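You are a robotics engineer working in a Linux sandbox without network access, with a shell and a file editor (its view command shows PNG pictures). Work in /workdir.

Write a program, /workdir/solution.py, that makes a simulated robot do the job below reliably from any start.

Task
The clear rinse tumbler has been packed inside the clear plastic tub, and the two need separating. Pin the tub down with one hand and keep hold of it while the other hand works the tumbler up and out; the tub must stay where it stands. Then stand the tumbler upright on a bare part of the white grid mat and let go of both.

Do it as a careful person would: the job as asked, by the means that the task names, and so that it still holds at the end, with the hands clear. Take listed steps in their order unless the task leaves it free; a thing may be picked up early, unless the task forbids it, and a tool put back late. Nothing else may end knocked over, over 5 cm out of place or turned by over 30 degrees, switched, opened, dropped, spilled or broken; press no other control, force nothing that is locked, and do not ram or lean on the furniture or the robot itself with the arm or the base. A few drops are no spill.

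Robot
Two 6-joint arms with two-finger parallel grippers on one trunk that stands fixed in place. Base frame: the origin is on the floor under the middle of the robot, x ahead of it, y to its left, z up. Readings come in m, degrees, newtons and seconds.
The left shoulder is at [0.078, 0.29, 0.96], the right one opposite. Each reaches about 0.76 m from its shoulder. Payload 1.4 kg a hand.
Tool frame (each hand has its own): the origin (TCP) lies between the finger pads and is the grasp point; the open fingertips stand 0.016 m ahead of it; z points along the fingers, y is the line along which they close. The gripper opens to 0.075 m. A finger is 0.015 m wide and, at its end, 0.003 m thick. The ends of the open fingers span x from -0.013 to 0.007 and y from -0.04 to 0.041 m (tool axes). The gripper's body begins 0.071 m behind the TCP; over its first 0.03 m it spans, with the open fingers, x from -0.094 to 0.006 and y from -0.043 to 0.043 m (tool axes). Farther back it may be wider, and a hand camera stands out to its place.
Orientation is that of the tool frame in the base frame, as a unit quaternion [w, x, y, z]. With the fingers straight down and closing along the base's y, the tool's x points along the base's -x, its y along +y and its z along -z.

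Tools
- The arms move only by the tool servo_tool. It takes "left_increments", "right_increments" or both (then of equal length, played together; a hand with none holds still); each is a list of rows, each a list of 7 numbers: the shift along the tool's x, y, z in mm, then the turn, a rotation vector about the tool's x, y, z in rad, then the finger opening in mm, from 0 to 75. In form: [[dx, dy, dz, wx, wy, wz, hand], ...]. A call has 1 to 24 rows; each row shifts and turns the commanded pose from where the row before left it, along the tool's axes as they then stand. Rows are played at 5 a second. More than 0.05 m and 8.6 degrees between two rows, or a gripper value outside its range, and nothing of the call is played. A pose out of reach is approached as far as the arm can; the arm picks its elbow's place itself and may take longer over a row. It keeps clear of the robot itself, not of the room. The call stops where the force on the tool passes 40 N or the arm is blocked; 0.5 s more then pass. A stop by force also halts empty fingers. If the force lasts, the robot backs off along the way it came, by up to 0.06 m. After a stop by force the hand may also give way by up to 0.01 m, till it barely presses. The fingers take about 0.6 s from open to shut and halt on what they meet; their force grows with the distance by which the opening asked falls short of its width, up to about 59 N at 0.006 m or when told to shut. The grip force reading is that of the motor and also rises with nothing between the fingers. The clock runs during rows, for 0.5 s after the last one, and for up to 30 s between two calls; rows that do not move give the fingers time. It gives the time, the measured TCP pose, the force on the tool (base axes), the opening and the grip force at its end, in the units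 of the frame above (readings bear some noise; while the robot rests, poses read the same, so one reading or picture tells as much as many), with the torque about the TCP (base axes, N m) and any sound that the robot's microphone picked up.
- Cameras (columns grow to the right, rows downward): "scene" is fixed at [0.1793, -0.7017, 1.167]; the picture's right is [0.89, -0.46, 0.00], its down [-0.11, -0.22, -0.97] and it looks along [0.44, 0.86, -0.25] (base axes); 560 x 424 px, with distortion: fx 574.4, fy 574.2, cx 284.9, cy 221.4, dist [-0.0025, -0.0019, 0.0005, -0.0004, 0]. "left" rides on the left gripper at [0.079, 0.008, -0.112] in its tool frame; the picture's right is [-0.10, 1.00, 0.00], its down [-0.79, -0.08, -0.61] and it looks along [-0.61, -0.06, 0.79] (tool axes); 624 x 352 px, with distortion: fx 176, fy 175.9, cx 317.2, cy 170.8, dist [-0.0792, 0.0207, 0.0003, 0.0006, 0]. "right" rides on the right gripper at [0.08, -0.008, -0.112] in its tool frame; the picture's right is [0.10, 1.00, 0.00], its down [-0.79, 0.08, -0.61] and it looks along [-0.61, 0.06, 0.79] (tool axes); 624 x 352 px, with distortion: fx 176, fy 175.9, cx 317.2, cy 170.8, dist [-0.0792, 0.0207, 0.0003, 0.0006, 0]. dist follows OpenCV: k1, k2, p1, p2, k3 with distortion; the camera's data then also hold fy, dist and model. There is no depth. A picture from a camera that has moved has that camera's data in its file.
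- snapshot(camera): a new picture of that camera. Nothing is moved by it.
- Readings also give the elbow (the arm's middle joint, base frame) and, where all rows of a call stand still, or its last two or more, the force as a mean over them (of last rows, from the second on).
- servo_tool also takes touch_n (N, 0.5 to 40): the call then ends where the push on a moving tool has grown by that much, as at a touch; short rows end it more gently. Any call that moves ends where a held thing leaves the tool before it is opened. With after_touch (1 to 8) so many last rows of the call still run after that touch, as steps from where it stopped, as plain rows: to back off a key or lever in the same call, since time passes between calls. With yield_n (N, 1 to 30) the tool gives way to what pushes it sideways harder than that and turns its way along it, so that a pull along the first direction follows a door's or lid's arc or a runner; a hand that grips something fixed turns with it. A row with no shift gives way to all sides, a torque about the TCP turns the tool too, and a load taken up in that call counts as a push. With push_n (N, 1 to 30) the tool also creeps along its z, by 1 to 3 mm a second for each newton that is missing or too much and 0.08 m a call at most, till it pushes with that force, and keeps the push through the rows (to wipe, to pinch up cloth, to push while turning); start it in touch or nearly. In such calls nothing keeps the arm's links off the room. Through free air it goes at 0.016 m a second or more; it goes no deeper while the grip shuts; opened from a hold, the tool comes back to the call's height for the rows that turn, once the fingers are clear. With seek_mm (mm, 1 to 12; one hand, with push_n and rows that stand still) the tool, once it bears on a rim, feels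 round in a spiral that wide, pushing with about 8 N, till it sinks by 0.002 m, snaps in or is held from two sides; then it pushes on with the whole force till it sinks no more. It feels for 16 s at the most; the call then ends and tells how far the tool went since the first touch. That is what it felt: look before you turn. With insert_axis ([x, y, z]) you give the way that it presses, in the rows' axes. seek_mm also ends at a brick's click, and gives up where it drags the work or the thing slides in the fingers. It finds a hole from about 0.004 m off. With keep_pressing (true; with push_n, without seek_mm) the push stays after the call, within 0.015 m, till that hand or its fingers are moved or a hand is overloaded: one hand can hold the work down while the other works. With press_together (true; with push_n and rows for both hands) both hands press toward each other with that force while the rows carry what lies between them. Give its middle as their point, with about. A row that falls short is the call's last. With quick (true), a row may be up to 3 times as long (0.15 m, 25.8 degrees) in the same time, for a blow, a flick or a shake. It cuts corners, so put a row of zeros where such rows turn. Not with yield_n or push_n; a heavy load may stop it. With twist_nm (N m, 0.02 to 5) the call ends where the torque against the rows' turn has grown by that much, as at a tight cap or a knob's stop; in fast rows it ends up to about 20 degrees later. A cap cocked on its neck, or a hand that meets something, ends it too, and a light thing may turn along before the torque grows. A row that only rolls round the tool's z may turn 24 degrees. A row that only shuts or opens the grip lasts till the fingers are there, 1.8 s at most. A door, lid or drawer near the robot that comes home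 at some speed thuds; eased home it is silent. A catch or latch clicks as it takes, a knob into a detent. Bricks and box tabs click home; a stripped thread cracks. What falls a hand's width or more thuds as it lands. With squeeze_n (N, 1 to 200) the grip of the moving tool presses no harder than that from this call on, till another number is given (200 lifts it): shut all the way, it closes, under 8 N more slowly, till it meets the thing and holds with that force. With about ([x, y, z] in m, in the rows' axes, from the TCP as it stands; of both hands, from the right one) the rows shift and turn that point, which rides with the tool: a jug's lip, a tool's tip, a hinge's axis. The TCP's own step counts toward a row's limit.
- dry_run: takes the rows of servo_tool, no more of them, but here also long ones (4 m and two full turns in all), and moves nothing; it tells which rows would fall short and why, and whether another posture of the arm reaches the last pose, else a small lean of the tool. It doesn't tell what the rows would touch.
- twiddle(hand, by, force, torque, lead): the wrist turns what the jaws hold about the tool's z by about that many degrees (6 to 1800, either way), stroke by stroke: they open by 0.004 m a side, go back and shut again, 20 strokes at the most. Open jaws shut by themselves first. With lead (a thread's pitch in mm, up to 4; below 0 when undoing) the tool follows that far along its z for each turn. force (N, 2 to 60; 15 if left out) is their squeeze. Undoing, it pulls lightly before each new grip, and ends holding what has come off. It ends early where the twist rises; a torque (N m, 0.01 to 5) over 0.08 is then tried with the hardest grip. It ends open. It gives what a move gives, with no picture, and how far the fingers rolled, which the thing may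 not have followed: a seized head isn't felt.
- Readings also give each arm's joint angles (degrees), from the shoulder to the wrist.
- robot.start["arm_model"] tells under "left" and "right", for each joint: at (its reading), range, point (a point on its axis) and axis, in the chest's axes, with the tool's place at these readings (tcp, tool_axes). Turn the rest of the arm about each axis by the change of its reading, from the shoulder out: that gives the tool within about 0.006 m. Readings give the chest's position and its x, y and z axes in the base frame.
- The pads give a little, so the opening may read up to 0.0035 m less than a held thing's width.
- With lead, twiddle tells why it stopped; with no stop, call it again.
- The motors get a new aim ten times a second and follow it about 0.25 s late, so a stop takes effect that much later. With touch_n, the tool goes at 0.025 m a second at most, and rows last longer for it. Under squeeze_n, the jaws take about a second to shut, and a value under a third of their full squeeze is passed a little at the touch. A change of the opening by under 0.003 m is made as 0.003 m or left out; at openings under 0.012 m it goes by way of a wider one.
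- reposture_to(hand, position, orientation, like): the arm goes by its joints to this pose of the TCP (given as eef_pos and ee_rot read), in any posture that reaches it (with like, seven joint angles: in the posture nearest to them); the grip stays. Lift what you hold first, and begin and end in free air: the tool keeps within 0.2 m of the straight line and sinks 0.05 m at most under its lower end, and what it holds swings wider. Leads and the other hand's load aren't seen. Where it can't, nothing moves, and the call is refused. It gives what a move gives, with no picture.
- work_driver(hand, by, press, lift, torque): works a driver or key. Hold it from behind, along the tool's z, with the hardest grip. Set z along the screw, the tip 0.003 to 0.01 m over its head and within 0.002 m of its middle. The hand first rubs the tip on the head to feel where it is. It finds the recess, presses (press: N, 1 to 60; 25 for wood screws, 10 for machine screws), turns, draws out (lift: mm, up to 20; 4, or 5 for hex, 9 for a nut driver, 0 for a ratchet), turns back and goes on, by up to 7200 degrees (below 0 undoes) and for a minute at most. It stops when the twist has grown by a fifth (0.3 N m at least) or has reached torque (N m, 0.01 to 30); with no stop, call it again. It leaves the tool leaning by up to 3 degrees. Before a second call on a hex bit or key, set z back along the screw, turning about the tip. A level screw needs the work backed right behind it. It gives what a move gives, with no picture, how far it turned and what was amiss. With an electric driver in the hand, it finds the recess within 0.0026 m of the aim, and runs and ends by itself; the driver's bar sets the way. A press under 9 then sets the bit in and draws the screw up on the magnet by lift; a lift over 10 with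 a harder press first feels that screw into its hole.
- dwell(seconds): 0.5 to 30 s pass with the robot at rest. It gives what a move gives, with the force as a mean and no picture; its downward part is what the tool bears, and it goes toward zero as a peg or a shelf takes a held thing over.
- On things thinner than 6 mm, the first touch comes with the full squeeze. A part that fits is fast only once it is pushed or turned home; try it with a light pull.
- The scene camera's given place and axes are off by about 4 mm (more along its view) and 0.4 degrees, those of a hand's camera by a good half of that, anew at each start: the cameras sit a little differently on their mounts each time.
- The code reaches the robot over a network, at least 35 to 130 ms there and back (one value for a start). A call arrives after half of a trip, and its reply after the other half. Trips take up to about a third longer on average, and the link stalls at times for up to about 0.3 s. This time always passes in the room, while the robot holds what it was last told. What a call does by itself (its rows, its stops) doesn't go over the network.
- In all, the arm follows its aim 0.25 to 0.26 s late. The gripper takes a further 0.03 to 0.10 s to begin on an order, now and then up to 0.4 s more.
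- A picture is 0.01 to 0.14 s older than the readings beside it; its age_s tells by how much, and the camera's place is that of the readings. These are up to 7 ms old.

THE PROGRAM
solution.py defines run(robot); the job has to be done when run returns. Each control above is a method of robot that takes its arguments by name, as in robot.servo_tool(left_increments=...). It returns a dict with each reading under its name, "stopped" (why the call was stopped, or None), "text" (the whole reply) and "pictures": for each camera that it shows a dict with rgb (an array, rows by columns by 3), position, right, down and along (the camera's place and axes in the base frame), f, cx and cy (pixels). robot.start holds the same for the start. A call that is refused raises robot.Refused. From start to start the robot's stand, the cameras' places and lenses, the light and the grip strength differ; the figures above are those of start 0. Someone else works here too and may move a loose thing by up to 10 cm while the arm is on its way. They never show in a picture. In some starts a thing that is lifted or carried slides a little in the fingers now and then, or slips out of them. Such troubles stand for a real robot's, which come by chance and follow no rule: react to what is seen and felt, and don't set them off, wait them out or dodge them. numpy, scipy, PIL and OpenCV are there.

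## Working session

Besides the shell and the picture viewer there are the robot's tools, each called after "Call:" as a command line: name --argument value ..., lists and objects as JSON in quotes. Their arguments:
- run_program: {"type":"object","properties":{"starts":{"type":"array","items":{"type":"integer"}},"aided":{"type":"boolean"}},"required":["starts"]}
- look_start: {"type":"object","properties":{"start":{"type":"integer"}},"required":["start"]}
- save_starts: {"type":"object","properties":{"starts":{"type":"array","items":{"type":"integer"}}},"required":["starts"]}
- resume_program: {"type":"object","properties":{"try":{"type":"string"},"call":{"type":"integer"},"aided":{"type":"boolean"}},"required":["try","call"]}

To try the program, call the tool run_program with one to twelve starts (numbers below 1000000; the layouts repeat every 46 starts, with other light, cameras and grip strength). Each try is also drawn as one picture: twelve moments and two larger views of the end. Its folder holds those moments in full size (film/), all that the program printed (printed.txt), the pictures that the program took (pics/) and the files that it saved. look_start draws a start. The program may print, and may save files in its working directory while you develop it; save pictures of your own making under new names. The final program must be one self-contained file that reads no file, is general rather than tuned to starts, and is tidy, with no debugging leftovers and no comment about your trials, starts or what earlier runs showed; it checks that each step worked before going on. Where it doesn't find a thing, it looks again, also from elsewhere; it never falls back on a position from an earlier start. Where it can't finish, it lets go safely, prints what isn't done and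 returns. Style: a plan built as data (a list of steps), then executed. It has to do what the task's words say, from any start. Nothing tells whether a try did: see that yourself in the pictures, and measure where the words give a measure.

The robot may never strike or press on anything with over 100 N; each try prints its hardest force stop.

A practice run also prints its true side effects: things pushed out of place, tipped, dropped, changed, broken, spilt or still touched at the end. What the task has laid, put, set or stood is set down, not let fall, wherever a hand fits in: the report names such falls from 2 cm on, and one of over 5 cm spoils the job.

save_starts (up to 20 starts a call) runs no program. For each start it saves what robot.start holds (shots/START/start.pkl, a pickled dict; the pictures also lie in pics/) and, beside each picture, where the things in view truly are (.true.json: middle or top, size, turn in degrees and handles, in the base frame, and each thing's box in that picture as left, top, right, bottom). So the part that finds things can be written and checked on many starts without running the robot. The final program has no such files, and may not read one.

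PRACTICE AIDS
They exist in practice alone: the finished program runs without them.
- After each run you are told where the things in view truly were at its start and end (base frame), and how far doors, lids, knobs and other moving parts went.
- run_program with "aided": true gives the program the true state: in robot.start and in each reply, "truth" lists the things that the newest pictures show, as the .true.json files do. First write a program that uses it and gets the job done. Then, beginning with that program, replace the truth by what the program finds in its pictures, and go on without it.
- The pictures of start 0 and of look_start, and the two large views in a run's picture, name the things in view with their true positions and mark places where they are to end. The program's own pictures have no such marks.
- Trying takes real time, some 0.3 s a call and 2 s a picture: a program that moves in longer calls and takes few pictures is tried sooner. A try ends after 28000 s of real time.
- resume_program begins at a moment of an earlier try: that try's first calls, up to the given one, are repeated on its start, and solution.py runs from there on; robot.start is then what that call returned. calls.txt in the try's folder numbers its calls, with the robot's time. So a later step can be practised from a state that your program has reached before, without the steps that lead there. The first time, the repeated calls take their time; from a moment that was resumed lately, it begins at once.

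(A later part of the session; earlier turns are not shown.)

```bash
cd /workdir; ls; ls dev; wc -l dev/p*.py; cat dev/build.sh; cat dev/p1_vision.py
```

```text
dev
pics
runs
shots
solution.py
start0
view
build.sh
c007.pkl
cmat.pkl
data.py
e1.py
e2.py
e3.py
e4.py
e5.py
e6.py
e7.py
geo.py
kin.py
lib0.py
mkexp.sh
mont.py
out.sh
p1_vision.py
p2_motion.py
p3_job.py
p4_dev.py
summ.py
t1.py
t10.py
t11.py
t12.py
t13.py
t14.py
t15.py
t16.py
t2.py
t3.py
t4.py
t5.py
t6.py
t7.py
t8.py
t9.py
vis.py
  458 dev/p1_vision.py
  187 dev/p2_motion.py
  243 dev/p3_job.py
   41 dev/p4_dev.py
  929 total
#!/bin/bash
cd /workdir/dev
if [ "$1" = final ]; then cat p1_vision.py p2_motion.py p3_job.py | grep -v '#DEV' > ../solution.py
else cat p1_vision.py p2_motion.py p3_job.py p4_dev.py > ../solution.py; fi
python -m py_compile ../solution.py && rm -rf ../__pycache__ && wc -l ../solution.py
"""Take the clear tumbler out of the clear tub and stand it on a bare part of the grid mat.

One hand pinches the tub's free end wall and presses it onto the table. The other pinches the
tumbler's wall, draws it out and sets it down. Each hand steers by its own camera, which is first
levelled on the straight edges of the room, because the wrist is not quite where it reads.
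Lengths are in metres and angles in radians.
"""
from collections import namedtuple

import cv2
import numpy as np
from scipy import ndimage
from scipy.optimize import least_squares
from scipy.spatial.transform import Rotation

UP = np.array([0.0, 0.0, 1.0])
TABLE_Z = 0.76

RIM_RADIUS = 0.0385
TUMBLER_HEIGHT = 0.092
FOOT_RADIUS = 0.035
FLOOR_RING_RADIUS = 0.0337      # the line where the tumbler's floor meets its wall
FLOOR_RING_DEPTH = 0.0824       # below the rim
TUMBLER_TAPER = np.radians(3)
TUMBLER_WEIGHT = 3.0

TUB_HEIGHT = 0.061
TUB_FLOOR = 0.005
TUB_HALF_LENGTH, TUB_HALF_WIDTH = 0.081, 0.045
TUB_END_WALL = 0.076            # from the tub's middle to the middle of an end wall, at the top
TUB_TAPER = np.radians(5)

GRID_PITCH = 0.0127
MAT_THICKNESS = 0.002
LEAST_ROOM = FOOT_RADIUS + 0.008

JOINT_FRICTION = np.radians([0.1, 0.6, 0.4, 0.35, 0.25, 0.2])
JOINT_STIFFNESS = np.array([80.0, 80, 80, 40, 10, 10])
JOINT_MARGIN = np.radians(25)
TILTS = np.radians([25, 30, 35, 40, 45, 20, 15, 10])
LOOKOUTS = [(0.39, 0.14, 0.97), (0.33, 0.18, 1.0), (0.47, 0.18, 0.97)]

OPENING = 0.026
GRIP_DEPTH = 0.012              # of the grasp point below a rim
PAD_OFFSET = 0.003              # of the grasp point from the middle of the pads
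WALL_WIDTHS = (0.002, 0.012)    # what the fingers read when they hold a wall
TUB_SQUEEZE, TUMBLER_SQUEEZE, PIN_FORCE = 45, 50, 12
HIGH, LOW = 0.11, 0.048         # heights over a grip from which a hand looks
LIFT = TUB_HEIGHT - TUB_FLOOR + 0.018
FAST, CARRY, SLOW = 0.022, 0.014, 0.007     # way in one row


# ---------------------------------------------------------------------------------- geometry

def turn(vector):
    """Rotation matrix of a rotation vector."""
    return cv2.Rodrigues(np.asarray(vector, float))[0]


def turn_of(matrix):
    return Rotation.from_matrix(matrix).as_rotvec()


def unit(vectors):
    vectors = np.asarray(vectors, float)
    return vectors / np.maximum(np.linalg.norm(vectors, axis=-1, keepdims=True), 1e-12)


def turn_between(a, b):
    """The least rotation that takes the unit vector a to b."""
    return turn(unit(np.cross(a, b)) * np.arccos(np.clip(a @ b, -1, 1)))


def flat(vector):
    return np.array([vector[0], vector[1], 0.0])


def circle(centre, radius, count, axis=UP):
    angle = np.arange(count) * 2 * np.pi / count
    points = np.stack([np.cos(angle), np.sin(angle), np.zeros(count)], 1)
    return np.asarray(centre)[..., None, :] + radius * points @ turn_between(UP, axis).T


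def rounded_box(half_length, half_width, corner, height, count):
    angle = np.linspace(0, np.pi / 2, 12)
    arc = np.stack([half_length - corner + corner * np.cos(angle),
                    half_width - corner + corner * np.sin(angle)], 1)
    loop = np.vstack([arc, arc[::-1] * [-1, 1], -arc, arc[::-1] * [1, -1], arc[:1]])
    along = np.r_[0, np.cumsum(np.linalg.norm(np.diff(loop, axis=0), axis=1))]
    at = np.linspace(0, along[-1], count, endpoint=False)
    return np.stack([np.interp(at, along, loop[:, 0]), np.interp(at, along, loop[:, 1]),
                     np.full(count, height)], 1)


def loop_normals(loop):
    """Unit normals of closed 2-D loops; outward if a loop runs anticlockwise."""
    tangent = np.roll(loop, -1, -2) - np.roll(loop, 1, -2)
    return unit(np.stack([tangent[..., 1], -tangent[..., 0]], -1))


# ---------------------------------------------------------------------------------- pictures

def sample(image, pixels):
    return ndimage.map_coordinates(image, [pixels[..., 1], pixels[..., 0]], order=1, mode="nearest")


def smooth(image, sigma):
    return cv2.GaussianBlur(image.astype(np.float32), (0, 0), sigma)


def smooth_over(image, mask, sigma):
    return smooth(image * mask, sigma) / np.maximum(smooth(mask, sigma), 1e-3)


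class View:
    """A picture and the camera that took it."""

    def __init__(self, picture):
        self.rgb = np.ascontiguousarray(picture["rgb"])
        self.grey = cv2.cvtColor(self.rgb, cv2.COLOR_RGB2GRAY).astype(np.float32)
        self.tone = np.log(self.grey + 12)
        self.position = np.array(picture["position"], float)
        axes = np.column_stack([picture["right"], picture["down"], picture["along"]])
        self.axes = Rotation.from_matrix(axes).as_matrix()
        self.focal = np.array([picture["f"], picture.get("fy", picture["f"])], float)
        self.middle = np.array([picture["cx"], picture["cy"]], float)
        self.lens = np.array(picture.get("dist", np.zeros(5)), float)
        soft = smooth(self.grey, 1.0)
        black = (soft < 0.42 * np.percentile(soft, 75)).astype(np.uint8)
        black = cv2.morphologyEx(black, cv2.MORPH_OPEN, np.ones((5, 5), np.uint8))
        self.unhidden = 1 - cv2.dilate(black, np.ones((5, 5), np.uint8)).astype(np.float32)

    def distortion(self, x, y):
        k1, k2, p1, p2, k3 = self.lens
        r2 = np.minimum(x * x + y * y, 9)
        return (1 + r2 * (k1 + r2 * (k2 + r2 * k3)),
                2 * p1 * x * y + p2 * (r2 + 2 * x * x), p1 * (r2 + 2 * y * y) + 2 * p2 * x * y)

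    def project(self, points):
        local = (np.asarray(points, float) - self.position) @ self.axes
        depth = np.maximum(local[..., 2], 1e-3)
        x, y = local[..., 0] / depth, local[..., 1] / depth
        scale, dx, dy = self.distortion(x, y)
        return np.stack([x * scale + dx, y * scale + dy], -1) * self.focal + self.middle

    def rays(self, pixels):
        seen = (np.asarray(pixels, float) - self.middle) / self.focal
        x, y = seen[..., 0], seen[..., 1]
        for _ in range(12):
            scale, dx, dy = self.distortion(x, y)
            x, y = (seen[..., 0] - dx) / scale, (seen[..., 1] - dy) / scale
        return unit(np.stack([x, y, np.ones_like(x)], -1)) @ self.axes.T

    def inside(self, pixels):
        size = np.array(self.grey.shape[::-1])
        return ((pixels > 2) & (pixels < size - 3)).all(-1)

    def visible(self, pixels):
        """1 where the picture shows the room, 0 outside it or on black things such as the hands."""
        return self.inside(pixels) * sample(self.unhidden, pixels)

    def swing(self, rotation, pivot):
        self.axes = rotation @ self.axes
        self.position = pivot + rotation @ (self.position - pivot)

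    def plan(self, z, centre, reach, step):
        """A square grid of points on a level plane, and where they lie in the picture."""
        offsets = np.arange(-reach, reach, step)
        x, y = np.meshgrid(centre[0] + offsets, centre[1] + offsets, indexing="ij")
        points = np.stack([x, y, np.full_like(x, z)], -1)
        return points, self.project(points)


class Edges:
    """The straight edges in a view; most of them run along the room's three axes."""

    def __init__(self, view):
        large = cv2.resize(view.grey, None, fx=2, fy=2, interpolation=cv2.INTER_CUBIC)
        large = np.clip(large * 200 / np.percentile(large, 85), 0, 255).astype(np.uint8)
        found = cv2.createLineSegmentDetector(cv2.LSD_REFINE_STD, 0.8, 0.8, 1.0).detect(large)[0]
        ends = np.zeros((0, 2, 2)) if found is None else (found.reshape(-1, 2, 2) + 0.5) / 2 - 0.5
        length = np.linalg.norm(ends[:, 1] - ends[:, 0], axis=1)
        keep = (length > 8) & (view.visible(ends.mean(1)) > 0.99)
        rays = view.rays(ends[keep])
        self.length = length[keep]
        self.normal = unit(np.cross(rays[:, 0], rays[:, 1]))
        self.sight = unit(rays.sum(1))

    def misfit(self, axes):
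        """Angle between each edge and each of the axes (columns), as the camera sees them."""
        sine = np.sqrt(1 - np.minimum((self.sight @ axes) ** 2, 0.99))
        return self.normal @ axes / sine

    def support(self, axes, slack):
        misfit = np.abs(self.misfit(axes)).min(1) / np.hypot(0.7 / self.length, slack)
        return np.sum(np.sqrt(self.length) / (1 + misfit ** 2))

    def room_axes(self):
        choices = [turn(UP * yaw) for yaw in np.radians(np.arange(-45, 45, 0.25))]
        return max(choices, key=lambda axes: self.support(axes[:, :2], 0.01))

    def camera_skew(self, room, guess):
        """The rotation of the camera that lines the edges up with the room."""
        def refine(skew):
            rows = np.arange(len(self.length))
            for slack in np.repeat([0.05, 0.03, 0.015, 0.008, 0.004, 0.003, 0.003], 2):
                misfit = self.misfit(turn(-skew) @ room)
                pick = rows, np.abs(misfit).argmin(1)
                slope = np.stack([(self.misfit(turn(-skew - nudge) @ room) - misfit)[pick] / 1e-4
                                  for nudge in 1e-4 * np.eye(3)], 1)
                sigma = np.hypot(0.35 / self.length, slack)
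                weight = 1 / sigma ** 2 / (1 + (misfit[pick] / sigma / 2) ** 2) ** 2
                prior = 1 / 0.06 ** 2
                skew = skew - np.linalg.solve(slope.T * weight @ slope + prior * np.eye(3),
                                              slope.T * weight @ misfit[pick] + prior * (skew - start))
            return skew

        start = turn_of(guess)
        fits = [refine(start + nudge) for nudge in np.vstack([np.zeros(3), 0.07 * np.eye(3), -0.07 * np.eye(3)])]
        return turn(max(fits, key=lambda skew: self.support(turn(-skew) @ room, 0.007)))


# ---------------------------------------------------------------------------------- the tumbler

LEANING_AXES = [turn([lean, 0, 0]) @ UP for lean in np.radians([0, -8, 8, -16, 16])]


class Tumbler(namedtuple("Tumbler", "rim axis score")):
    """rim: middle of the opening; axis: from the foot to the opening."""

    @property
    def foot(self):
        return self.rim - TUMBLER_HEIGHT * self.axis

    @property
    def lowest(self):
        return self.foot[2] - FOOT_RADIUS * np.sin(self.lean)

    @property
    def lean(self):
        return np.arccos(np.clip(self.axis[2], -1, 1))


def darkness(tone, pixels, normals):
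    """How much darker a line is than the darker of its two sides."""
    sides = np.minimum(sample(tone, pixels + 2.8 * normals), sample(tone, pixels - 2.8 * normals))
    return sides - sample(tone, pixels)


def ring_score(view, tone, rings, shifts=(0,)):
    pixels = view.project(rings)
    normals = loop_normals(pixels)
    dark = np.max([darkness(tone, pixels + shift * normals, normals) for shift in shifts], 0)
    return (np.clip(dark / 0.2, -0.2, 1) * view.inside(pixels)).mean(-1)


def trace_ring(view, tone, ring, reach):
    """The darkest line within reach pixels of a ring: its points, their normals and weights."""
    pixels = view.project(ring)
    normals = loop_normals(pixels)
    shifts = np.arange(-reach, reach + 0.01, 0.25)
    across = normals[:, None]
    probes = pixels[:, None] + shifts[:, None] * across
    dark = darkness(tone, probes, across)
    valley = (sample(tone, probes + 2.5 * across) + sample(tone, probes - 2.5 * across)) / 2 - sample(tone, probes)
    best = (dark + valley).argmax(1)
    pick = np.arange(len(ring)), best
    found = (dark[pick] > 0.06) & (best > 0) & (best < len(shifts) - 1) & view.inside(pixels)
    return probes[pick], normals, np.clip(dark[pick] / 0.25, 0, 1) * found


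def fit_tumbler(view, rim, axis=UP, may_lean=False, reach=4):
    """Pull a tumbler onto the dark lines of its rim and, if it may lean, of its floor."""
    tone = smooth(view.tone, 0.7)
    frame = turn_between(UP, axis)

    def rings(state, with_floor=may_lean):
        leaning = frame @ turn([state[3], state[4], 0]) @ UP
        shapes = [circle(state[:3], RIM_RADIUS, 96, leaning)]
        if with_floor:
            shapes.append(circle(state[:3] - FLOOR_RING_DEPTH * leaning, FLOOR_RING_RADIUS, 48, leaning))
        return shapes

    def misfit(state, traces):
        gaps = [((view.project(ring) - points) * normals).sum(1) * weight
                for ring, (points, normals, weight) in zip(rings(state), traces)]
        return np.concatenate(gaps + [state[3:] * (3 if may_lean else 1e3)])

    state = np.r_[rim, 0, 0]
    for limit in (reach, 2.5, 1.5):
        traces = [trace_ring(view, tone, ring, limit) for ring in rings(state)]
        if np.count_nonzero(traces[0][2]) < 15:
            return Tumbler(state[:3], axis, 0.0)
        state = least_squares(misfit, state, args=(traces,), loss="cauchy", f_scale=0.4,
                              x_scale=[1e-3] * 3 + [1e-2] * 2, max_nfev=15).x
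    tone = smooth(view.tone, 0.9)
    rim_line, floor_line = rings(state, True)
    score = ring_score(view, tone, rim_line) + 0.5 * max(ring_score(view, tone, floor_line), 0)
    return Tumbler(state[:3], frame @ turn([state[3], state[4], 0]) @ UP, float(score))


def rim_seeds(view, rim, reach):
    """Places and axes at which a ring as wide as the rim lies on dark lines, the best first."""
    tone = smooth(view.tone, 0.9)
    closed = cv2.morphologyEx(tone, cv2.MORPH_CLOSE, cv2.getStructuringElement(cv2.MORPH_ELLIPSE, (7, 7)))
    lines = np.clip((closed - tone) / 0.2, 0, 1)
    cell, border = np.array([0.005, 0.002, 0.002]), np.array([3, 20, 20])
    points, layers = [], []
    for level in range(-8, 9):
        grid, pixels = view.plan(rim[2] + level * cell[0], rim, reach + border[1] * cell[1], cell[1])
        layer = sample(lines, pixels) * view.inside(pixels)
        layers.append(smooth(layer, 0.8) - 0.6 * smooth(layer, 4))
        points.append(grid)
    layers = np.array(layers)

    def window(volume, offset):
        return volume[tuple(slice(edge + shift, size - edge + shift)
                            for edge, shift, size in zip(border, offset, layers.shape))]

    centres, seeds = window(np.array(points), (0, 0, 0)), []
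    for axis in LEANING_AXES:
        offsets = np.round(np.roll(circle(np.zeros(3), RIM_RADIUS, 48, axis), 1, 1) / cell).astype(int)
        match = sum(window(layers, offset) for offset in offsets)
        for _ in range(3):
            peak = np.unravel_index(match.argmax(), match.shape)
            seeds.append((match[peak], centres[peak], axis))
            match[:, np.linalg.norm(centres[peak[0]] - centres[peak], axis=-1) < 0.02] = -np.inf
    return [seed[1:] for seed in sorted(seeds, key=lambda seed: -seed[0])]


def find_tumblers(view, rim, reach):
    """Standing or leaning tumblers whose rim is within reach of a place, the likeliest first."""
    fits = [fit_tumbler(view, centre, axis, may_lean=True) for centre, axis in rim_seeds(view, rim, reach)[:10]]
    kept = []
    for fit in sorted(fits, key=lambda fit: -fit.score):
        if fit.score > 0.4 and all(np.linalg.norm(fit.rim - other.rim) > 0.02 for other in kept):
            kept.append(upright_unless_leaning(view, fit))
    return kept[:3]


def upright_unless_leaning(view, fit):
    upright = fit_tumbler(view, fit.rim)
    return fit if fit.lean > np.radians(2.5) and fit.score > upright.score + 0.05 else upright


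# ---------------------------------------------------------------------------------- the tub

Tub = namedtuple("Tub", "foot length_axis score")
TUB_RIM_LINE = rounded_box(TUB_HALF_LENGTH, TUB_HALF_WIDTH, 0.027, TUB_HEIGHT - 0.001, 110)
TUB_FOOT_LINE = rounded_box(0.070, 0.034, 0.020, 0.002, 90)


def tub_scores(view, tone, poses, z, half_step):
    """For poses (x, y, yaw): how much of the tub's outline is darker inside than outside."""
    total = count = 0
    cos, sin = np.cos(poses[:, 2:]), np.sin(poses[:, 2:])
    for line in (TUB_RIM_LINE, TUB_FOOT_LINE):
        x = poses[:, :1] + cos * line[:, 0] - sin * line[:, 1]
        y = poses[:, 1:2] + sin * line[:, 0] + cos * line[:, 1]
        points = np.stack([x, y, np.full_like(x, z + line[0, 2])], -1)
        pixels = view.project(points)
        outward = -loop_normals(pixels)
        step = sample(tone, pixels + half_step * outward) - sample(tone, pixels - half_step * outward)
        weight = view.visible(pixels)
        if line is TUB_FOOT_LINE:
            weight *= (loop_normals(points[..., :2]) * (view.position - points)[..., :2]).sum(-1) > 0.02
        total = total + (np.tanh(step / 0.05) * weight).sum(1)
        count = count + weight.sum(1)
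    return total / np.maximum(count, 100)


def fit_tub(view, foot, length_axis, reach=0.004):
    tone = smooth(view.tone, 0.8)
    pose = np.array([foot[0], foot[1], np.arctan2(length_axis[1], length_axis[0])])
    nudges = np.stack(np.meshgrid(*[np.linspace(-1, 1, 5)] * 3), -1).reshape(-1, 3) * [reach, reach, 0.05]
    for scale in (1, 0.5, 0.25, 0.12):
        poses = pose + scale * nudges
        scores = tub_scores(view, tone, poses, foot[2], 1.3)
        pose = poses[scores.argmax()]
    return Tub(np.array([pose[0], pose[1], foot[2]]), turn(UP * pose[2])[:, 0], float(scores.max()))


def find_tub_round(view, tumbler):
    """The tub that the tumbler stands in; its length axis points to the end that has room."""
    z = tumbler.lowest - TUB_FLOOR
    yaw, offset = [grid.ravel() for grid in np.meshgrid(np.radians(np.arange(0, 360, 4)),
                                                        np.arange(0, 0.043, 0.003))]
    poses = np.stack([tumbler.foot[0] + offset * np.cos(yaw), tumbler.foot[1] + offset * np.sin(yaw), yaw], 1)
    scores = tub_scores(view, smooth(view.tone, 1.2), poses, z, 2.0)
    fits = [fit_tub(view, [x, y, z], turn(UP * yaw)[:, 0]) for x, y, yaw in poses[np.argsort(-scores)[:3]]]
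    return max(fits, key=lambda tub: tub.score)


# ---------------------------------------------------------------------------------- the mat

class Mat:
    """The grid mat as one view shows it: its height and how much bare grid lies round each point."""

    STEP = 0.0015

    def __init__(self, view, centre, reach):
        self.rectify(view, centre[2], centre, reach)
        wave = self.grid_wave(0.2)
        z = view.position[2] - (view.position[2] - centre[2]) * GRID_PITCH * np.linalg.norm(wave)
        self.rectify(view, z, centre, reach)
        wave = self.grid_wave(0.03)
        self.z = z

        strength = []
        for direction in (wave, np.array([-wave[1], wave[0]])):
            phase = 2 * np.pi * self.points[..., :2] @ direction
            parts = [smooth_over(self.lines * part, self.seen, 0.007 / self.STEP)
                     for part in (np.cos(phase), np.sin(phase))]
            strength.append(2 * np.hypot(*parts))
        strength = np.maximum(*strength) * self.seen
        typical = cv2.erode(strength, np.ones((20, 20), np.uint8)).max()
        grid = strength > max(0.55 * typical, 0.012)

        # With the lines wiped off, a clear thing on the grid shows as a sharp change of shade.
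        shade = cv2.morphologyEx(smooth(self.tone, 0.8), cv2.MORPH_CLOSE, np.ones((7, 7), np.uint8))
        shade = smooth_over(shade, self.seen, 0.003 / self.STEP)
        plain = grid
        for _ in range(4):
            plain = grid & (np.abs(shade - smooth_over(shade, plain, 0.016 / self.STEP)) < 0.03)
        self.grid = grid
        self.bare = grid & ~ndimage.binary_opening(~plain, np.ones((3, 5)))
        self.room = ndimage.distance_transform_edt(np.pad(self.bare, 1))[1:-1, 1:-1] * self.STEP

    def rectify(self, view, z, centre, reach):
        self.points, pixels = view.plan(z, centre, reach, self.STEP)
        self.seen = (view.visible(pixels) > 0.99).astype(np.float32)
        self.tone = sample(view.tone, pixels)
        detail = self.tone - smooth_over(self.tone, self.seen, 0.004 / self.STEP)
        self.lines = np.clip(detail, -0.12, 0.12) * self.seen

    def grid_wave(self, tolerance):
        """Wave vector (1/m) of the strongest set of lines that are about a grid pitch apart."""
        size = 1024
        power = np.abs(np.fft.rfft2(self.lines, (size, size)))
        waves = np.stack(np.meshgrid(np.fft.fftfreq(size, self.STEP), np.fft.rfftfreq(size, self.STEP),
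                                     indexing="ij"), -1)
        power *= np.abs(np.linalg.norm(waves, axis=-1) * GRID_PITCH - 1) < tolerance
        peak = waves.reshape(-1, 2)[power.argmax()]
        weight = np.maximum(power - 0.7 * power.max(), 0) * (np.linalg.norm(waves - peak, axis=-1) < 6)
        return np.tensordot(weight, waves, 2) / weight.sum() if weight.any() else np.array([0, 1 / GRID_PITCH])

    def room_at(self, point):
        index = np.round((point[:2] - self.points[0, 0, :2]) / self.STEP).astype(int)
        return self.room[tuple(index)] if (index >= 0).all() and (index < self.room.shape).all() else 0.0

    def places(self, near, least_room):
        """Bare places, the best first: much room round them and, second to that, close to near."""
        merit = np.minimum(self.room, 0.062) - 0.08 * np.linalg.norm(self.points[..., :2] - near[:2], axis=-1)
        merit[self.room < least_room] = -np.inf
        while np.isfinite(merit.max()):
            best = self.points[np.unravel_index(merit.argmax(), merit.shape)]
            yield best
            merit[np.linalg.norm(self.points - best, axis=-1) < 0.015] = -np.inf
```

```bash
cd /workdir; cat dev/p2_motion.py; cat dev/p4_dev.py
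```

```text
# ---------------------------------------------------------------------------------- the arms

class Trouble(Exception):
    """A step did not work; the message tells what was seen or felt."""


class Pose(namedtuple("Pose", "position rotation")):
    def shifted(self, shift):
        return Pose(self.position + shift, self.rotation)


def wall_grip(rim, outward, taper, tilt, up=UP):
    """The tool's pose for pinching a wall below a point of its rim, with the fingers tilted forward."""
    sign = np.sign(outward[1])
    normal = sign * (outward * np.cos(taper) - up * np.sin(taper))
    down = -up * np.cos(taper) - outward * np.sin(taper)
    along = down * np.cos(tilt) + sign * np.cross(outward, up) * np.sin(tilt)
    rotation = np.column_stack([np.cross(normal, along), normal, along])
    return Pose(rim + GRIP_DEPTH * down + PAD_OFFSET * rotation[:, 0], rotation)


class Arm:
    """The kinematics of one arm."""

    def __init__(self, start, side):
        model = start["arm_model"][side]
        chest, origin = np.array(start["chest axes"]).T, np.array(start["chest position"])
        self.joints = [index for index, axis in enumerate(model["axis"]) if np.any(axis)]
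        self.home = np.radians(model["at"])[self.joints]
        self.limits = np.radians(model["range"])[self.joints]
        self.points = np.array(model["point"])[self.joints] @ chest.T + origin
        self.axes = unit(np.array(model["axis"])[self.joints] @ chest.T)
        self.tool = Pose(chest @ model["tcp"] + origin,
                         Rotation.from_matrix(chest @ np.array(model["tool_axes"]).T).as_matrix())

    def forward(self, angles):
        """The tool's pose and Jacobian."""
        rotation, shift, axes, points = np.eye(3), np.zeros(3), [], []
        for axis, point, angle in zip(self.axes, self.points, angles - self.home):
            axes.append(rotation @ axis)
            points.append(rotation @ point + shift)
            rotation = rotation @ turn(axis * angle)
            shift = points[-1] - rotation @ point
        pose = Pose(rotation @ self.tool.position + shift, rotation @ self.tool.rotation)
        return pose, np.vstack([np.cross(axes, pose.position - np.array(points)).T, np.transpose(axes)])

    def solve(self, goal, angles):
        """The joint angles of a pose, or None where the arm does not reach it."""
        for _ in range(40):
            pose, jacobian = self.forward(angles)
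            error = np.r_[goal.position - pose.position, turn_of(goal.rotation @ pose.rotation.T)]
            if np.linalg.norm(error) < 2e-5:
                return angles
            change = np.linalg.solve(jacobian.T @ jacobian + 1e-5 * np.eye(6), jacobian.T @ error)
            angles = angles + change * min(1, 0.3 / np.abs(change).max())
        return None

    def margin(self, goal):
        """How far the joints stay from their limits at a pose."""
        angles = self.solve(goal, self.home)
        if angles is None:
            return -np.inf
        return np.minimum(angles - self.limits[:, 0], self.limits[:, 1] - angles).min()

    def best_tilt(self, poses_at):
        """The first forward tilt of the tool with which the arm reaches some poses at ease."""
        return max(TILTS, key=lambda tilt: min(JOINT_MARGIN, *map(self.margin, poses_at(tilt))))


class Hand:
    """One hand with its camera. Its poses are meant as that camera sees them, once levelled.

    The joints are soft, so each command leads the wanted angles by the joints' friction, by what
    the load will bend them, and by a bias that is learnt from where the earlier moves ended.
    """

    def __init__(self, robot, readings, side, room):
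        self.robot, self.readings, self.side, self.room = robot, readings, side, room
        self.sign = 1 if side == "left" else -1
        self.arm = Arm(robot.start, side)
        self.skew = np.eye(3)
        self.opening = OPENING
        self.load = np.zeros(6)
        self.start_afresh()

    def read(self, name):
        return np.array(self.readings[f"{self.side}_{name}"], float)

    @property
    def read_pose(self):
        return Pose(self.read("eef_pos"), Rotation.from_quat(np.roll(self.read("ee_rot"), -1)).as_matrix())

    @property
    def pose(self):
        return Pose(self.read_pose.position, self.skew @ self.read_pose.rotation)

    @property
    def angles(self):
        told = np.radians(self.read("joint angles"))[self.arm.joints]
        solved = self.arm.solve(self.read_pose, told)
        return told if solved is None else solved

    @property
    def width(self):
        return float(self.read("grip_width"))

    @property
    def holds_wall(self):
        return self.opening == 0 and WALL_WIDTHS[0] < self.width < WALL_WIDTHS[1]

    def start_afresh(self):
        """At the start and after a stop, the commanded pose is where the tool stands."""
        self.command = self.arm.forward(self.angles)[0]
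        self.drag, self.bias = np.zeros(6), np.zeros(6)

    def play(self, rows, **options):
        reply = self.robot.servo_tool(**{f"{self.side}_increments": rows}, **options)
        self.readings.update(reply)
        trouble = reply["stopped"] or next((key for key in reply if "out of reach" in key), None)
        if trouble:
            self.start_afresh()
            raise Trouble(f"the {self.side} hand was stopped: {trouble}")

    def move(self, goal, step=FAST, load=None, learn=True, rest=1):
        """Go straight to a pose. load: the force and torque that the hand is to exert there."""
        begin, angles = self.read_pose, self.angles
        shift = goal.position - begin.position
        swing = turn_of(self.skew.T @ goal.rotation @ begin.rotation.T)
        load = self.load if load is None else load
        count = int(np.clip(np.ceil(max(np.linalg.norm(shift) / step, np.linalg.norm(swing) / (4 * step),
                                        np.linalg.norm(load - self.load) / 2)), 1, 24 - rest))
        rows, command, drag = [], self.command, self.drag
        for part in np.arange(1, count + 1) / count:
            part = part if count < 4 else (part + (1 - np.cos(np.pi * part)) / 2) / 2
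            solved = self.arm.solve(Pose(begin.position + part * shift, turn(part * swing) @ begin.rotation), angles)
            if solved is None:
                raise Trouble(f"the {self.side} hand cannot reach {goal.position.round(3)}")
            drag = np.clip(drag + 4 * (solved - angles), -JOINT_FRICTION, JOINT_FRICTION)
            angles = solved
            bend = self.arm.forward(angles)[1].T @ (self.load + part * (load - self.load)) / JOINT_STIFFNESS
            aim = self.arm.forward(angles + drag + bend + self.bias)[0]
            rows.append([*(1000 * command.rotation.T @ (aim.position - command.position)).tolist(),
                         *turn_of(command.rotation.T @ aim.rotation).tolist(), 1000 * self.opening])
            command = aim
        self.command, self.drag, self.load = command, drag, load
        self.play(rows + [[0] * 6 + [1000 * self.opening]] * rest)
        note(self, 'move', goal, angles)  #DEV
        if learn:
            self.bias = self.bias + angles - self.angles

    def settle(self, goal, step=FAST):
        """Go to a pose in free air, and correct till the readings agree with it."""
        for _ in range(3):
            self.move(goal, step)
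            if (np.linalg.norm(goal.position - self.pose.position) < 0.003
                    and np.linalg.norm(turn_of(goal.rotation @ self.pose.rotation.T)) < 0.02):
                break

    def look_down_from(self, position):
        def poses_at(tilt):
            return [Pose(np.array(position, float), turn([0, np.pi - tilt, 0]))]

        self.move(*poses_at(self.arm.best_tilt(poses_at)))
        return self.look()

    def open(self, opening=OPENING):
        self.opening = opening
        self.play([[0] * 6 + [1000 * opening]] * 4)
        note(self, 'open')  #DEV

    def pinch(self, force):
        self.opening = 0
        self.play([[0] * 7] * 2, squeeze_n=force)
        note(self, 'pinch')  #DEV

    def wrench(self, force, point):
        """A force through a point, as force and torque at the tool."""
        return np.r_[force, np.cross(point - self.pose.position, force)]

    def look(self):
        view = View(self.robot.snapshot(camera=self.side)["pictures"][self.side])
        self.skew = Edges(view).camera_skew(self.room, self.skew)
        view.swing(self.skew, self.pose.position)
        say('   look', self.side, 'skew', np.degrees(turn_of(self.skew)).round(1))  #DEV
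        return view


import pickle as _pickle, traceback as _tb, time as _time
np.set_printoptions(precision=4, suppress=True, linewidth=220)
_LOG = []; _OUT = []; _ST = {}
def say(*a):
    if not _OUT: _OUT.append(open("out.txt", "w"))
    print(*a, file=_OUT[0], flush=True)
def _truth():
    t = {x['name']: x for x in _ST.get('truth', [])}
    return ' '.join(f"{k[:3]}{t[k]['centre']} y{t[k].get('yaw')} t{t[k].get('tilt')}" for k in ('brush glass', 'box for scraps') if k in t)
def note(hand, tag, goal=None, angles=None):
    r = hand.readings; s = hand.side; p = hand.pose
    e = '' if goal is None else f"e{((p.position - goal.position) * 1000).round(1)} {np.degrees(turn_of(p.rotation @ goal.rotation.T)).round(1)}"
    say(f"  #{_ST['n']} {r['time']:.1f} {s[0]} {tag} {p.position} {e} F{r[s + '_force']} w{r[s + '_grip_width']} g{r[s + '_grasp_force']}", r.get('sound', ''), _truth())
    _LOG.append(('note', dict(side=s, tag=tag, angles=hand.angles, want=angles, drag=hand.drag, bias=hand.bias, load=hand.load, command=hand.command._asdict(), skew=hand.skew, step=_ST.get('step'))))
class _Spy:
    def __init__(s, robot):
        s._r = robot; s.start = robot.start; s.Refused = robot.Refused; _LOG.append(('start', robot.start)); _ST['n'] = 0
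    def __getattr__(s, name):
        def call(**kw):
            r = getattr(s._r, name)(**kw); _ST['n'] += 1
            _LOG.append((f"{_ST.get('step')}:{name}", r))
            if r.get('truth'): _ST['truth'] = r['truth']
            odd = {k: v for k, v in r.items() if not k.startswith(('left_', 'right_', 'chest', 'left joints', 'right joints')) and k not in ('time', 'text', 'truth', 'pictures') and v}
            if odd: say('      ODD', odd)
            return r
        return call
_say = say
def say(*a):
    if a and a[0] == 'STEP': _ST['step'] = a[1]
    _say(*a)
_run = run
def run(robot):
    try:
        _run(_Spy(robot))
    except Exception:
        say(_tb.format_exc()); raise
    finally:
        say('cpu', _time.process_time())
        _pickle.dump(_LOG, open('log.pkl', 'wb'))
```

```bash
cd /workdir; cat dev/p3_job.py; cat dev/t16.py; cat dev/data.py; cat dev/out.sh; cat dev/summ.py; cat dev/mkexp.sh
```

```text
# ---------------------------------------------------------------------------------- the job

def find_pair(view, rim, reach):
    """The tumbler and the tub round it, or None."""
    pairs = [(tumbler, find_tub_round(view, tumbler)) for tumbler in find_tumblers(view, rim, reach)[:3]]
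    say('   pairs', [(a.rim.round(4), round(a.score, 2), b.foot.round(4), b.length_axis[:2].round(3), round(b.score, 2)) for a, b in pairs])  #DEV
    pairs = [pair for pair in pairs if pair[1].score > 0.5 and pair[0].score + pair[1].score > 1.15]
    return max(pairs, key=lambda pair: pair[0].score + pair[1].score, default=None)


class Job:
    """What is known so far, and the steps of the plan."""

    def __init__(self, robot):
        readings = dict(robot.start)
        room = Edges(View(robot.start["pictures"]["scene"])).room_axes()
        self.hands = [Hand(robot, readings, side, room) for side in ("left", "right")]
        self.picker, self.holder = self.hands
        self.tumbler = self.tub = self.place = self.pinned_at = self.in_hand = None
        self.tilt = TILTS[0]

    def tub_grip(self):
        rim = self.tub.foot + TUB_END_WALL * self.tub.length_axis + TUB_HEIGHT * UP

        def poses_at(tilt):
            return [wall_grip(rim + rise * UP, self.tub.length_axis, TUB_TAPER, tilt) for rise in (0, HIGH)]

        return poses_at(self.holder.arm.best_tilt(poses_at))[0]

    def tumbler_grip(self, tumbler=None, tilt=None):
        rim, axis, _ = tumbler or self.tumbler
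        outward = turn_between(UP, axis) @ -self.tub.length_axis
        return wall_grip(rim + (RIM_RADIUS - 0.001) * outward, outward, TUMBLER_TAPER, tilt or self.tilt, axis)

    def find_tub(self):
        for x, y, z in LOOKOUTS:
            for hand in self.hands:
                view = hand.look_down_from([x, hand.sign * y, z])
                pair = find_pair(view, np.array([x + 0.05, 0, TABLE_Z + TUB_FLOOR + TUMBLER_HEIGHT]), 0.28)
                if pair:
                    self.tumbler, self.tub = pair
                    self.picker, self.holder = self.hands[::1 if self.tub.length_axis[1] < 0 else -1]
                    return
        raise Trouble("no tumbler in a tub is to be seen")

    def find_place(self):
        hand = self.picker
        mat = Mat(hand.look(), flat(hand.pose.position) + [0.15, 0, TABLE_Z + MAT_THICKNESS], 0.25)
        place = next(mat.places(self.tumbler.rim, 0.02), None)
        for _ in range(3):
            say('   place', place)  #DEV
            if place is None:
                break
            mat = Mat(hand.look_down_from(place + 0.15 * UP), place, 0.15)
            seen_from, place = place, next(mat.places(self.tumbler.rim, LEAST_ROOM), None)
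            if place is not None and np.linalg.norm(flat(place - seen_from)) < 0.04:
                self.place = place
                say('   place', place, mat.room_at(place))  #DEV
                self.tilt = hand.arm.best_tilt(lambda tilt: [
                    self.tumbler_grip(tumbler, tilt).shifted(rise * UP) for rise in (0, LIFT)
                    for tumbler in (self.tumbler, Tumbler(place + TUMBLER_HEIGHT * UP, UP, 1))])
                say('   tilt', np.degrees(self.tilt))  #DEV
                return
        raise Trouble("no bare part of the mat is to be seen")

    def hover(self, hand, grip):
        """Bring a hand high over its grip, following the tub if it has been moved."""
        for _ in range(4):
            aimed = grip()
            hand.move(aimed.shifted(HIGH * UP))
            view = hand.look()
            pair = find_pair(view, self.tumbler.rim, 0.04) or find_pair(view, self.tumbler.rim, 0.16)
            if not pair:
                break
            self.tumbler, self.tub = pair
            if np.linalg.norm(grip().position - aimed.position) < 0.02:
                return
        raise Trouble(f"the {hand.side} hand has lost sight of the tumbler")

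    def straddle(self, hand, grip):
        """Lower the open fingers on either side of a wall."""
        hand.move(grip.shifted(0.012 * UP), SLOW, learn=False)
        if hand.pose.position[2] - grip.position[2] > 0.02:
            raise Trouble(f"the {hand.side} hand met something above the wall")
        hand.settle(grip, SLOW)

    def pinch_wall(self, hand, force):
        hand.pinch(force)
        if not hand.holds_wall:
            raise Trouble(f"the {hand.side} fingers closed to {hand.width:.4f} m, which is no wall")

    def reach_tumbler(self):
        hand = self.picker
        self.hover(hand, self.tumbler_grip)
        hand.move(self.tumbler_grip().shifted(LOW * UP))
        tumbler = fit_tumbler(hand.look(), self.tumbler.rim)
        say('   tumbler', tumbler, (tumbler.rim - self.tumbler.rim) * 1000)  #DEV
        if tumbler.score < 0.4:
            raise Trouble("the tumbler is no longer where it was seen")
        self.tumbler = tumbler
        self.straddle(hand, self.tumbler_grip())
        self.keep_in_hand(tumbler)

    def pin_tub(self):
        hand = self.holder
        self.hover(hand, self.tub_grip)
        hand.settle(self.tub_grip().shifted(LOW * UP))
        self.straddle(hand, self.tub_grip())
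        self.pinch_wall(hand, TUB_SQUEEZE)
        hand.move(hand.pose, load=hand.wrench(-PIN_FORCE * UP, self.tub.foot), learn=False)
        self.pinned_at = hand.pose.position

    def check_pin(self):
        if not self.holder.holds_wall:
            raise Trouble("the tub has left the fingers")

    def take_tumbler(self):
        self.pinch_wall(self.picker, TUMBLER_SQUEEZE)
        self.see_held(self.picker.look())

    def keep_in_hand(self, tumbler):
        position, rotation = self.picker.pose
        self.in_hand = Tumbler((tumbler.rim - position) @ rotation, tumbler.axis @ rotation, tumbler.score)

    def held(self):
        if not self.picker.holds_wall:
            raise Trouble("the tumbler has left the fingers")
        position, rotation = self.picker.pose
        return Tumbler(position + rotation @ self.in_hand.rim, rotation @ self.in_hand.axis, self.in_hand.score)

    def see_held(self, view):
        """Measure anew how the tumbler sits in the fingers, as it may have slid."""
        known = self.held()
        fits = [fit_tumbler(view, known.rim - slide * known.axis, known.axis, may_lean=True)
                for slide in (0, 0.005, 0.01)]
        best = max(fits, key=lambda fit: fit.score)
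        say('   held', best.rim.round(4), 'd', ((best.rim - known.rim) * 1000).round(1), 'lean', np.degrees(best.axis[:2]).round(1), 'was', np.degrees(known.axis[:2]).round(1), round(best.score, 2))  #DEV
        if best.score > 0.25:
            self.keep_in_hand(best)

    def holding_at(self, foot):
        """The picker's pose that holds the tumbler upright with its foot at a point."""
        rotation = turn_between(self.held().axis, UP) @ self.picker.pose.rotation
        return Pose(foot - rotation @ (self.in_hand.rim - TUMBLER_HEIGHT * self.in_hand.axis), rotation)

    def draw_out(self):
        """The tumbler is wedged in and gives slowly, so the pull grows only while it hardly rises."""
        hand = self.picker
        begin = hand.pose
        pull, risen = TUMBLER_WEIGHT, 0.0
        for _ in range(40):
            self.check_pin()
            hand.move(begin.shifted((risen + 0.002) * UP), SLOW, hand.wrench(pull * UP, self.held().rim), learn=False, rest=10)
            gain = hand.pose.position[2] - begin.position[2] - risen
            risen += gain
            say('    pull', round(pull, 1), round(risen * 1000, 1), self.holder.read('force'))  #DEV
            if risen > 0.022:
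                break
            pull = min(pull + (gain < 0.0005), 16)
        weight = hand.wrench(TUMBLER_WEIGHT * UP, self.held().rim)
        hand.move(begin.shifted(0.05 * UP), SLOW, weight)
        hand.move(begin.shifted(LIFT * UP), SLOW)
        self.see_held(hand.look())
        self.holder.look()  #DEV

    def carry(self):
        hand = self.picker
        height = self.held().foot[2]
        beside = flat(self.place + 0.09 * self.tub.length_axis) + height * UP
        hand.move(self.holding_at(beside), CARRY)
        view = hand.look()
        self.see_held(view)
        mat = Mat(view, self.place, 0.12)
        place = next(mat.places(self.place, LEAST_ROOM), None)
        say('   place', place, mat.z, None if place is None else mat.room_at(place))  #DEV
        if place is not None:  #DEV
            self.place = place
        hand.move(self.holding_at(self.place + 0.03 * UP), CARRY)

    def set_down(self):
        hand = self.picker
        view = hand.look()
        self.see_held(view)
        mat = Mat(view, self.place, 0.1)
        say('   mat z', mat.z)  #DEV
        foot = flat(self.place) + mat.z * UP
        hand.move(self.holding_at(foot + 0.012 * UP), SLOW, rest=3)
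        goal = self.holding_at(foot)
        carrying = hand.read("force")[2]
        for depth in np.arange(0.004, 0.035, 0.005):
            hand.move(goal.shifted(-depth * UP), SLOW / 2, learn=False, rest=3)
            self.held()
            say('    down', round(depth * 1000), round(hand.read("force")[2] - carrying, 1), round((hand.pose.position[2] - goal.position[2]) * 1000, 1), _truth()[:26])  #DEV
            if hand.read("force")[2] - carrying > 6:
                break
        else:
            raise Trouble("the mat was not felt under the tumbler")
        hand.move(hand.pose, load=np.zeros(6), learn=False)
        self.see_held(hand.look())
        self.tumbler = self.held()

    def let_go(self, hand):
        if hand.load.any():
            hand.move(hand.pose, load=np.zeros(6), learn=False)
        hand.open()
        hand.move(hand.pose.shifted(0.04 * UP), SLOW)
        hand.move(hand.pose.shifted(-0.07 * hand.pose.rotation[:, 2]))

    def release_tumbler(self):
        self.let_go(self.picker)
        view = self.picker.look()
        say('   stands', find_tumblers(view, self.tumbler.rim, 0.04))  #DEV

    def release_tub(self):
        self.let_go(self.holder)
        self.holder.look()  #DEV


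PLAN = [
    ("find the tub", Job.find_tub),
    ("find a bare part of the mat", Job.find_place),
    ("reach for the tumbler", Job.reach_tumbler),
    ("pin the tub", Job.pin_tub),
    ("take hold of the tumbler", Job.take_tumbler),
    ("draw the tumbler out", Job.draw_out),
    ("carry it to the mat", Job.carry),
    ("set it down", Job.set_down),
    ("let go of the tumbler", Job.release_tumbler),
    ("let go of the tub", Job.release_tub),
]


def run(robot):
    job = Job(robot)
    for name, step in PLAN:
        say('STEP', name)  #DEV
        try:
            step(job)
        except Trouble as trouble:
            print(f"Could not {name}: {trouble}")
            return
import sys;sys.path.insert(0,'/workdir/dev')
from t8 import *
from multiprocessing import Pool
def one(run):
    out=[]
    D=[d for d in load(run) if d['cam']!='scene']
    if run[:3] in('008','009'):D=D[-1:]
    for d in D:
        if 'brush glass' not in d['truth'] or d['tag'][:4] in('find'[:0]+'mat','take','set ','draw','carr','star') or 'bare' in d['tag'] or (d['tag'],d['cam'])==('lo','right') or 'the tub' in d['tag'] and 'let' in d['tag']:continue
        tr=d['truth']['brush glass'];g=np.array(tr['centre']);v=mview(d);t0=time.time();z=d['read'][d['cam']+'_eef_pos'][2]
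        far=d['tag'] in('survey','find the tub') or run[:3]=='019'
        fs=find_tumblers(v,np.array([0.44,0,0.857]) if far else g+[0,0,0.046],0.28 if far else 0.05)
        rec=[(np.linalg.norm((f.rim+f.foot)/2-g)<0.028,round(f.score,2),round(find_tub_round(v,f).score,2),round(np.degrees(f.lean))) for f in fs]
        out.append((run[:3]+run[-3:],d['tag'][:6],d['cam'][0],tr['tilt'],rec,time.time()-t0))
    return out
if __name__=='__main__':
    R=sum(Pool(2).map(one,runs('007*')+runs('008*')+runs('009*')+runs('019*')+runs('016*')+runs('017*')),[])
    from collections import defaultdict
    G=defaultdict(list)
    for r in R:
        ok=[x for x in r[4] if x[0]]
        if not r[4] or not r[4][0][0] or abs(r[4][0][3]-r[3])>2: print('ODD',r[:5])
        if ok:G[r[1:3]].append(ok[0][1:3]+(ok[0][1]+ok[0][2],r[5]))
        for x in r[4]:
            if not x[0]:G['false'].append(x[1:3]+(x[1]+x[2],0))
    np.set_printoptions(precision=2)
    for k,a in G.items():print(k,len(a),'min',np.min(a,0),'med',np.median(a,0),'max',np.max(a,0))
import pickle,glob,numpy as np
def load(run):
    out=[];last=None
    for tag,r in pickle.load(open(f'/workdir/runs/{run}/log.pkl','rb')):
        if 'left_eef_pos' in r: last=r
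        for c,p in r.get('pictures',{}).items():
            out.append(dict(run=run,tag=tag.split(':')[0],cam=c,pic=p,read=last,truth={t['name']:t for t in r.get('truth',[])}))
    return out
def runs(pat): return sorted(p.split('/')[-1] for p in glob.glob('/workdir/runs/'+pat))
#!/bin/bash
sed 's/array//g; s/np.float64//g; s/  */ /g' /workdir/runs/$1/out.txt
import sys,glob,re,pickle,numpy as np
for d in sorted(glob.glob(f'/workdir/runs/{sys.argv[1]}_*')):
    T=open(d+'/out.txt').read().splitlines();print('==',d[-12:],[l.split()[1] for l in T if l.strip().startswith('tilt')])
    print('  pull',' '.join('/'.join(l.split()[1:3]) for l in T if l.strip().startswith('pull')))
    print('  down',' | '.join(' '.join(l.split()[1:4])+' z'+l.split()[6][:5] for l in T if l.strip().startswith('down')))
    for l in T:
        if 'ODD' in l or 'Error' in l or 'TROUBLE' in l: print('  ',l.strip()[:200])
#!/bin/bash
# solution = library + experiment + dev wrapper
cd /workdir/dev; cat p1_vision.py p2_motion.py p3_job.py $1 p4_dev.py > ../solution.py
```

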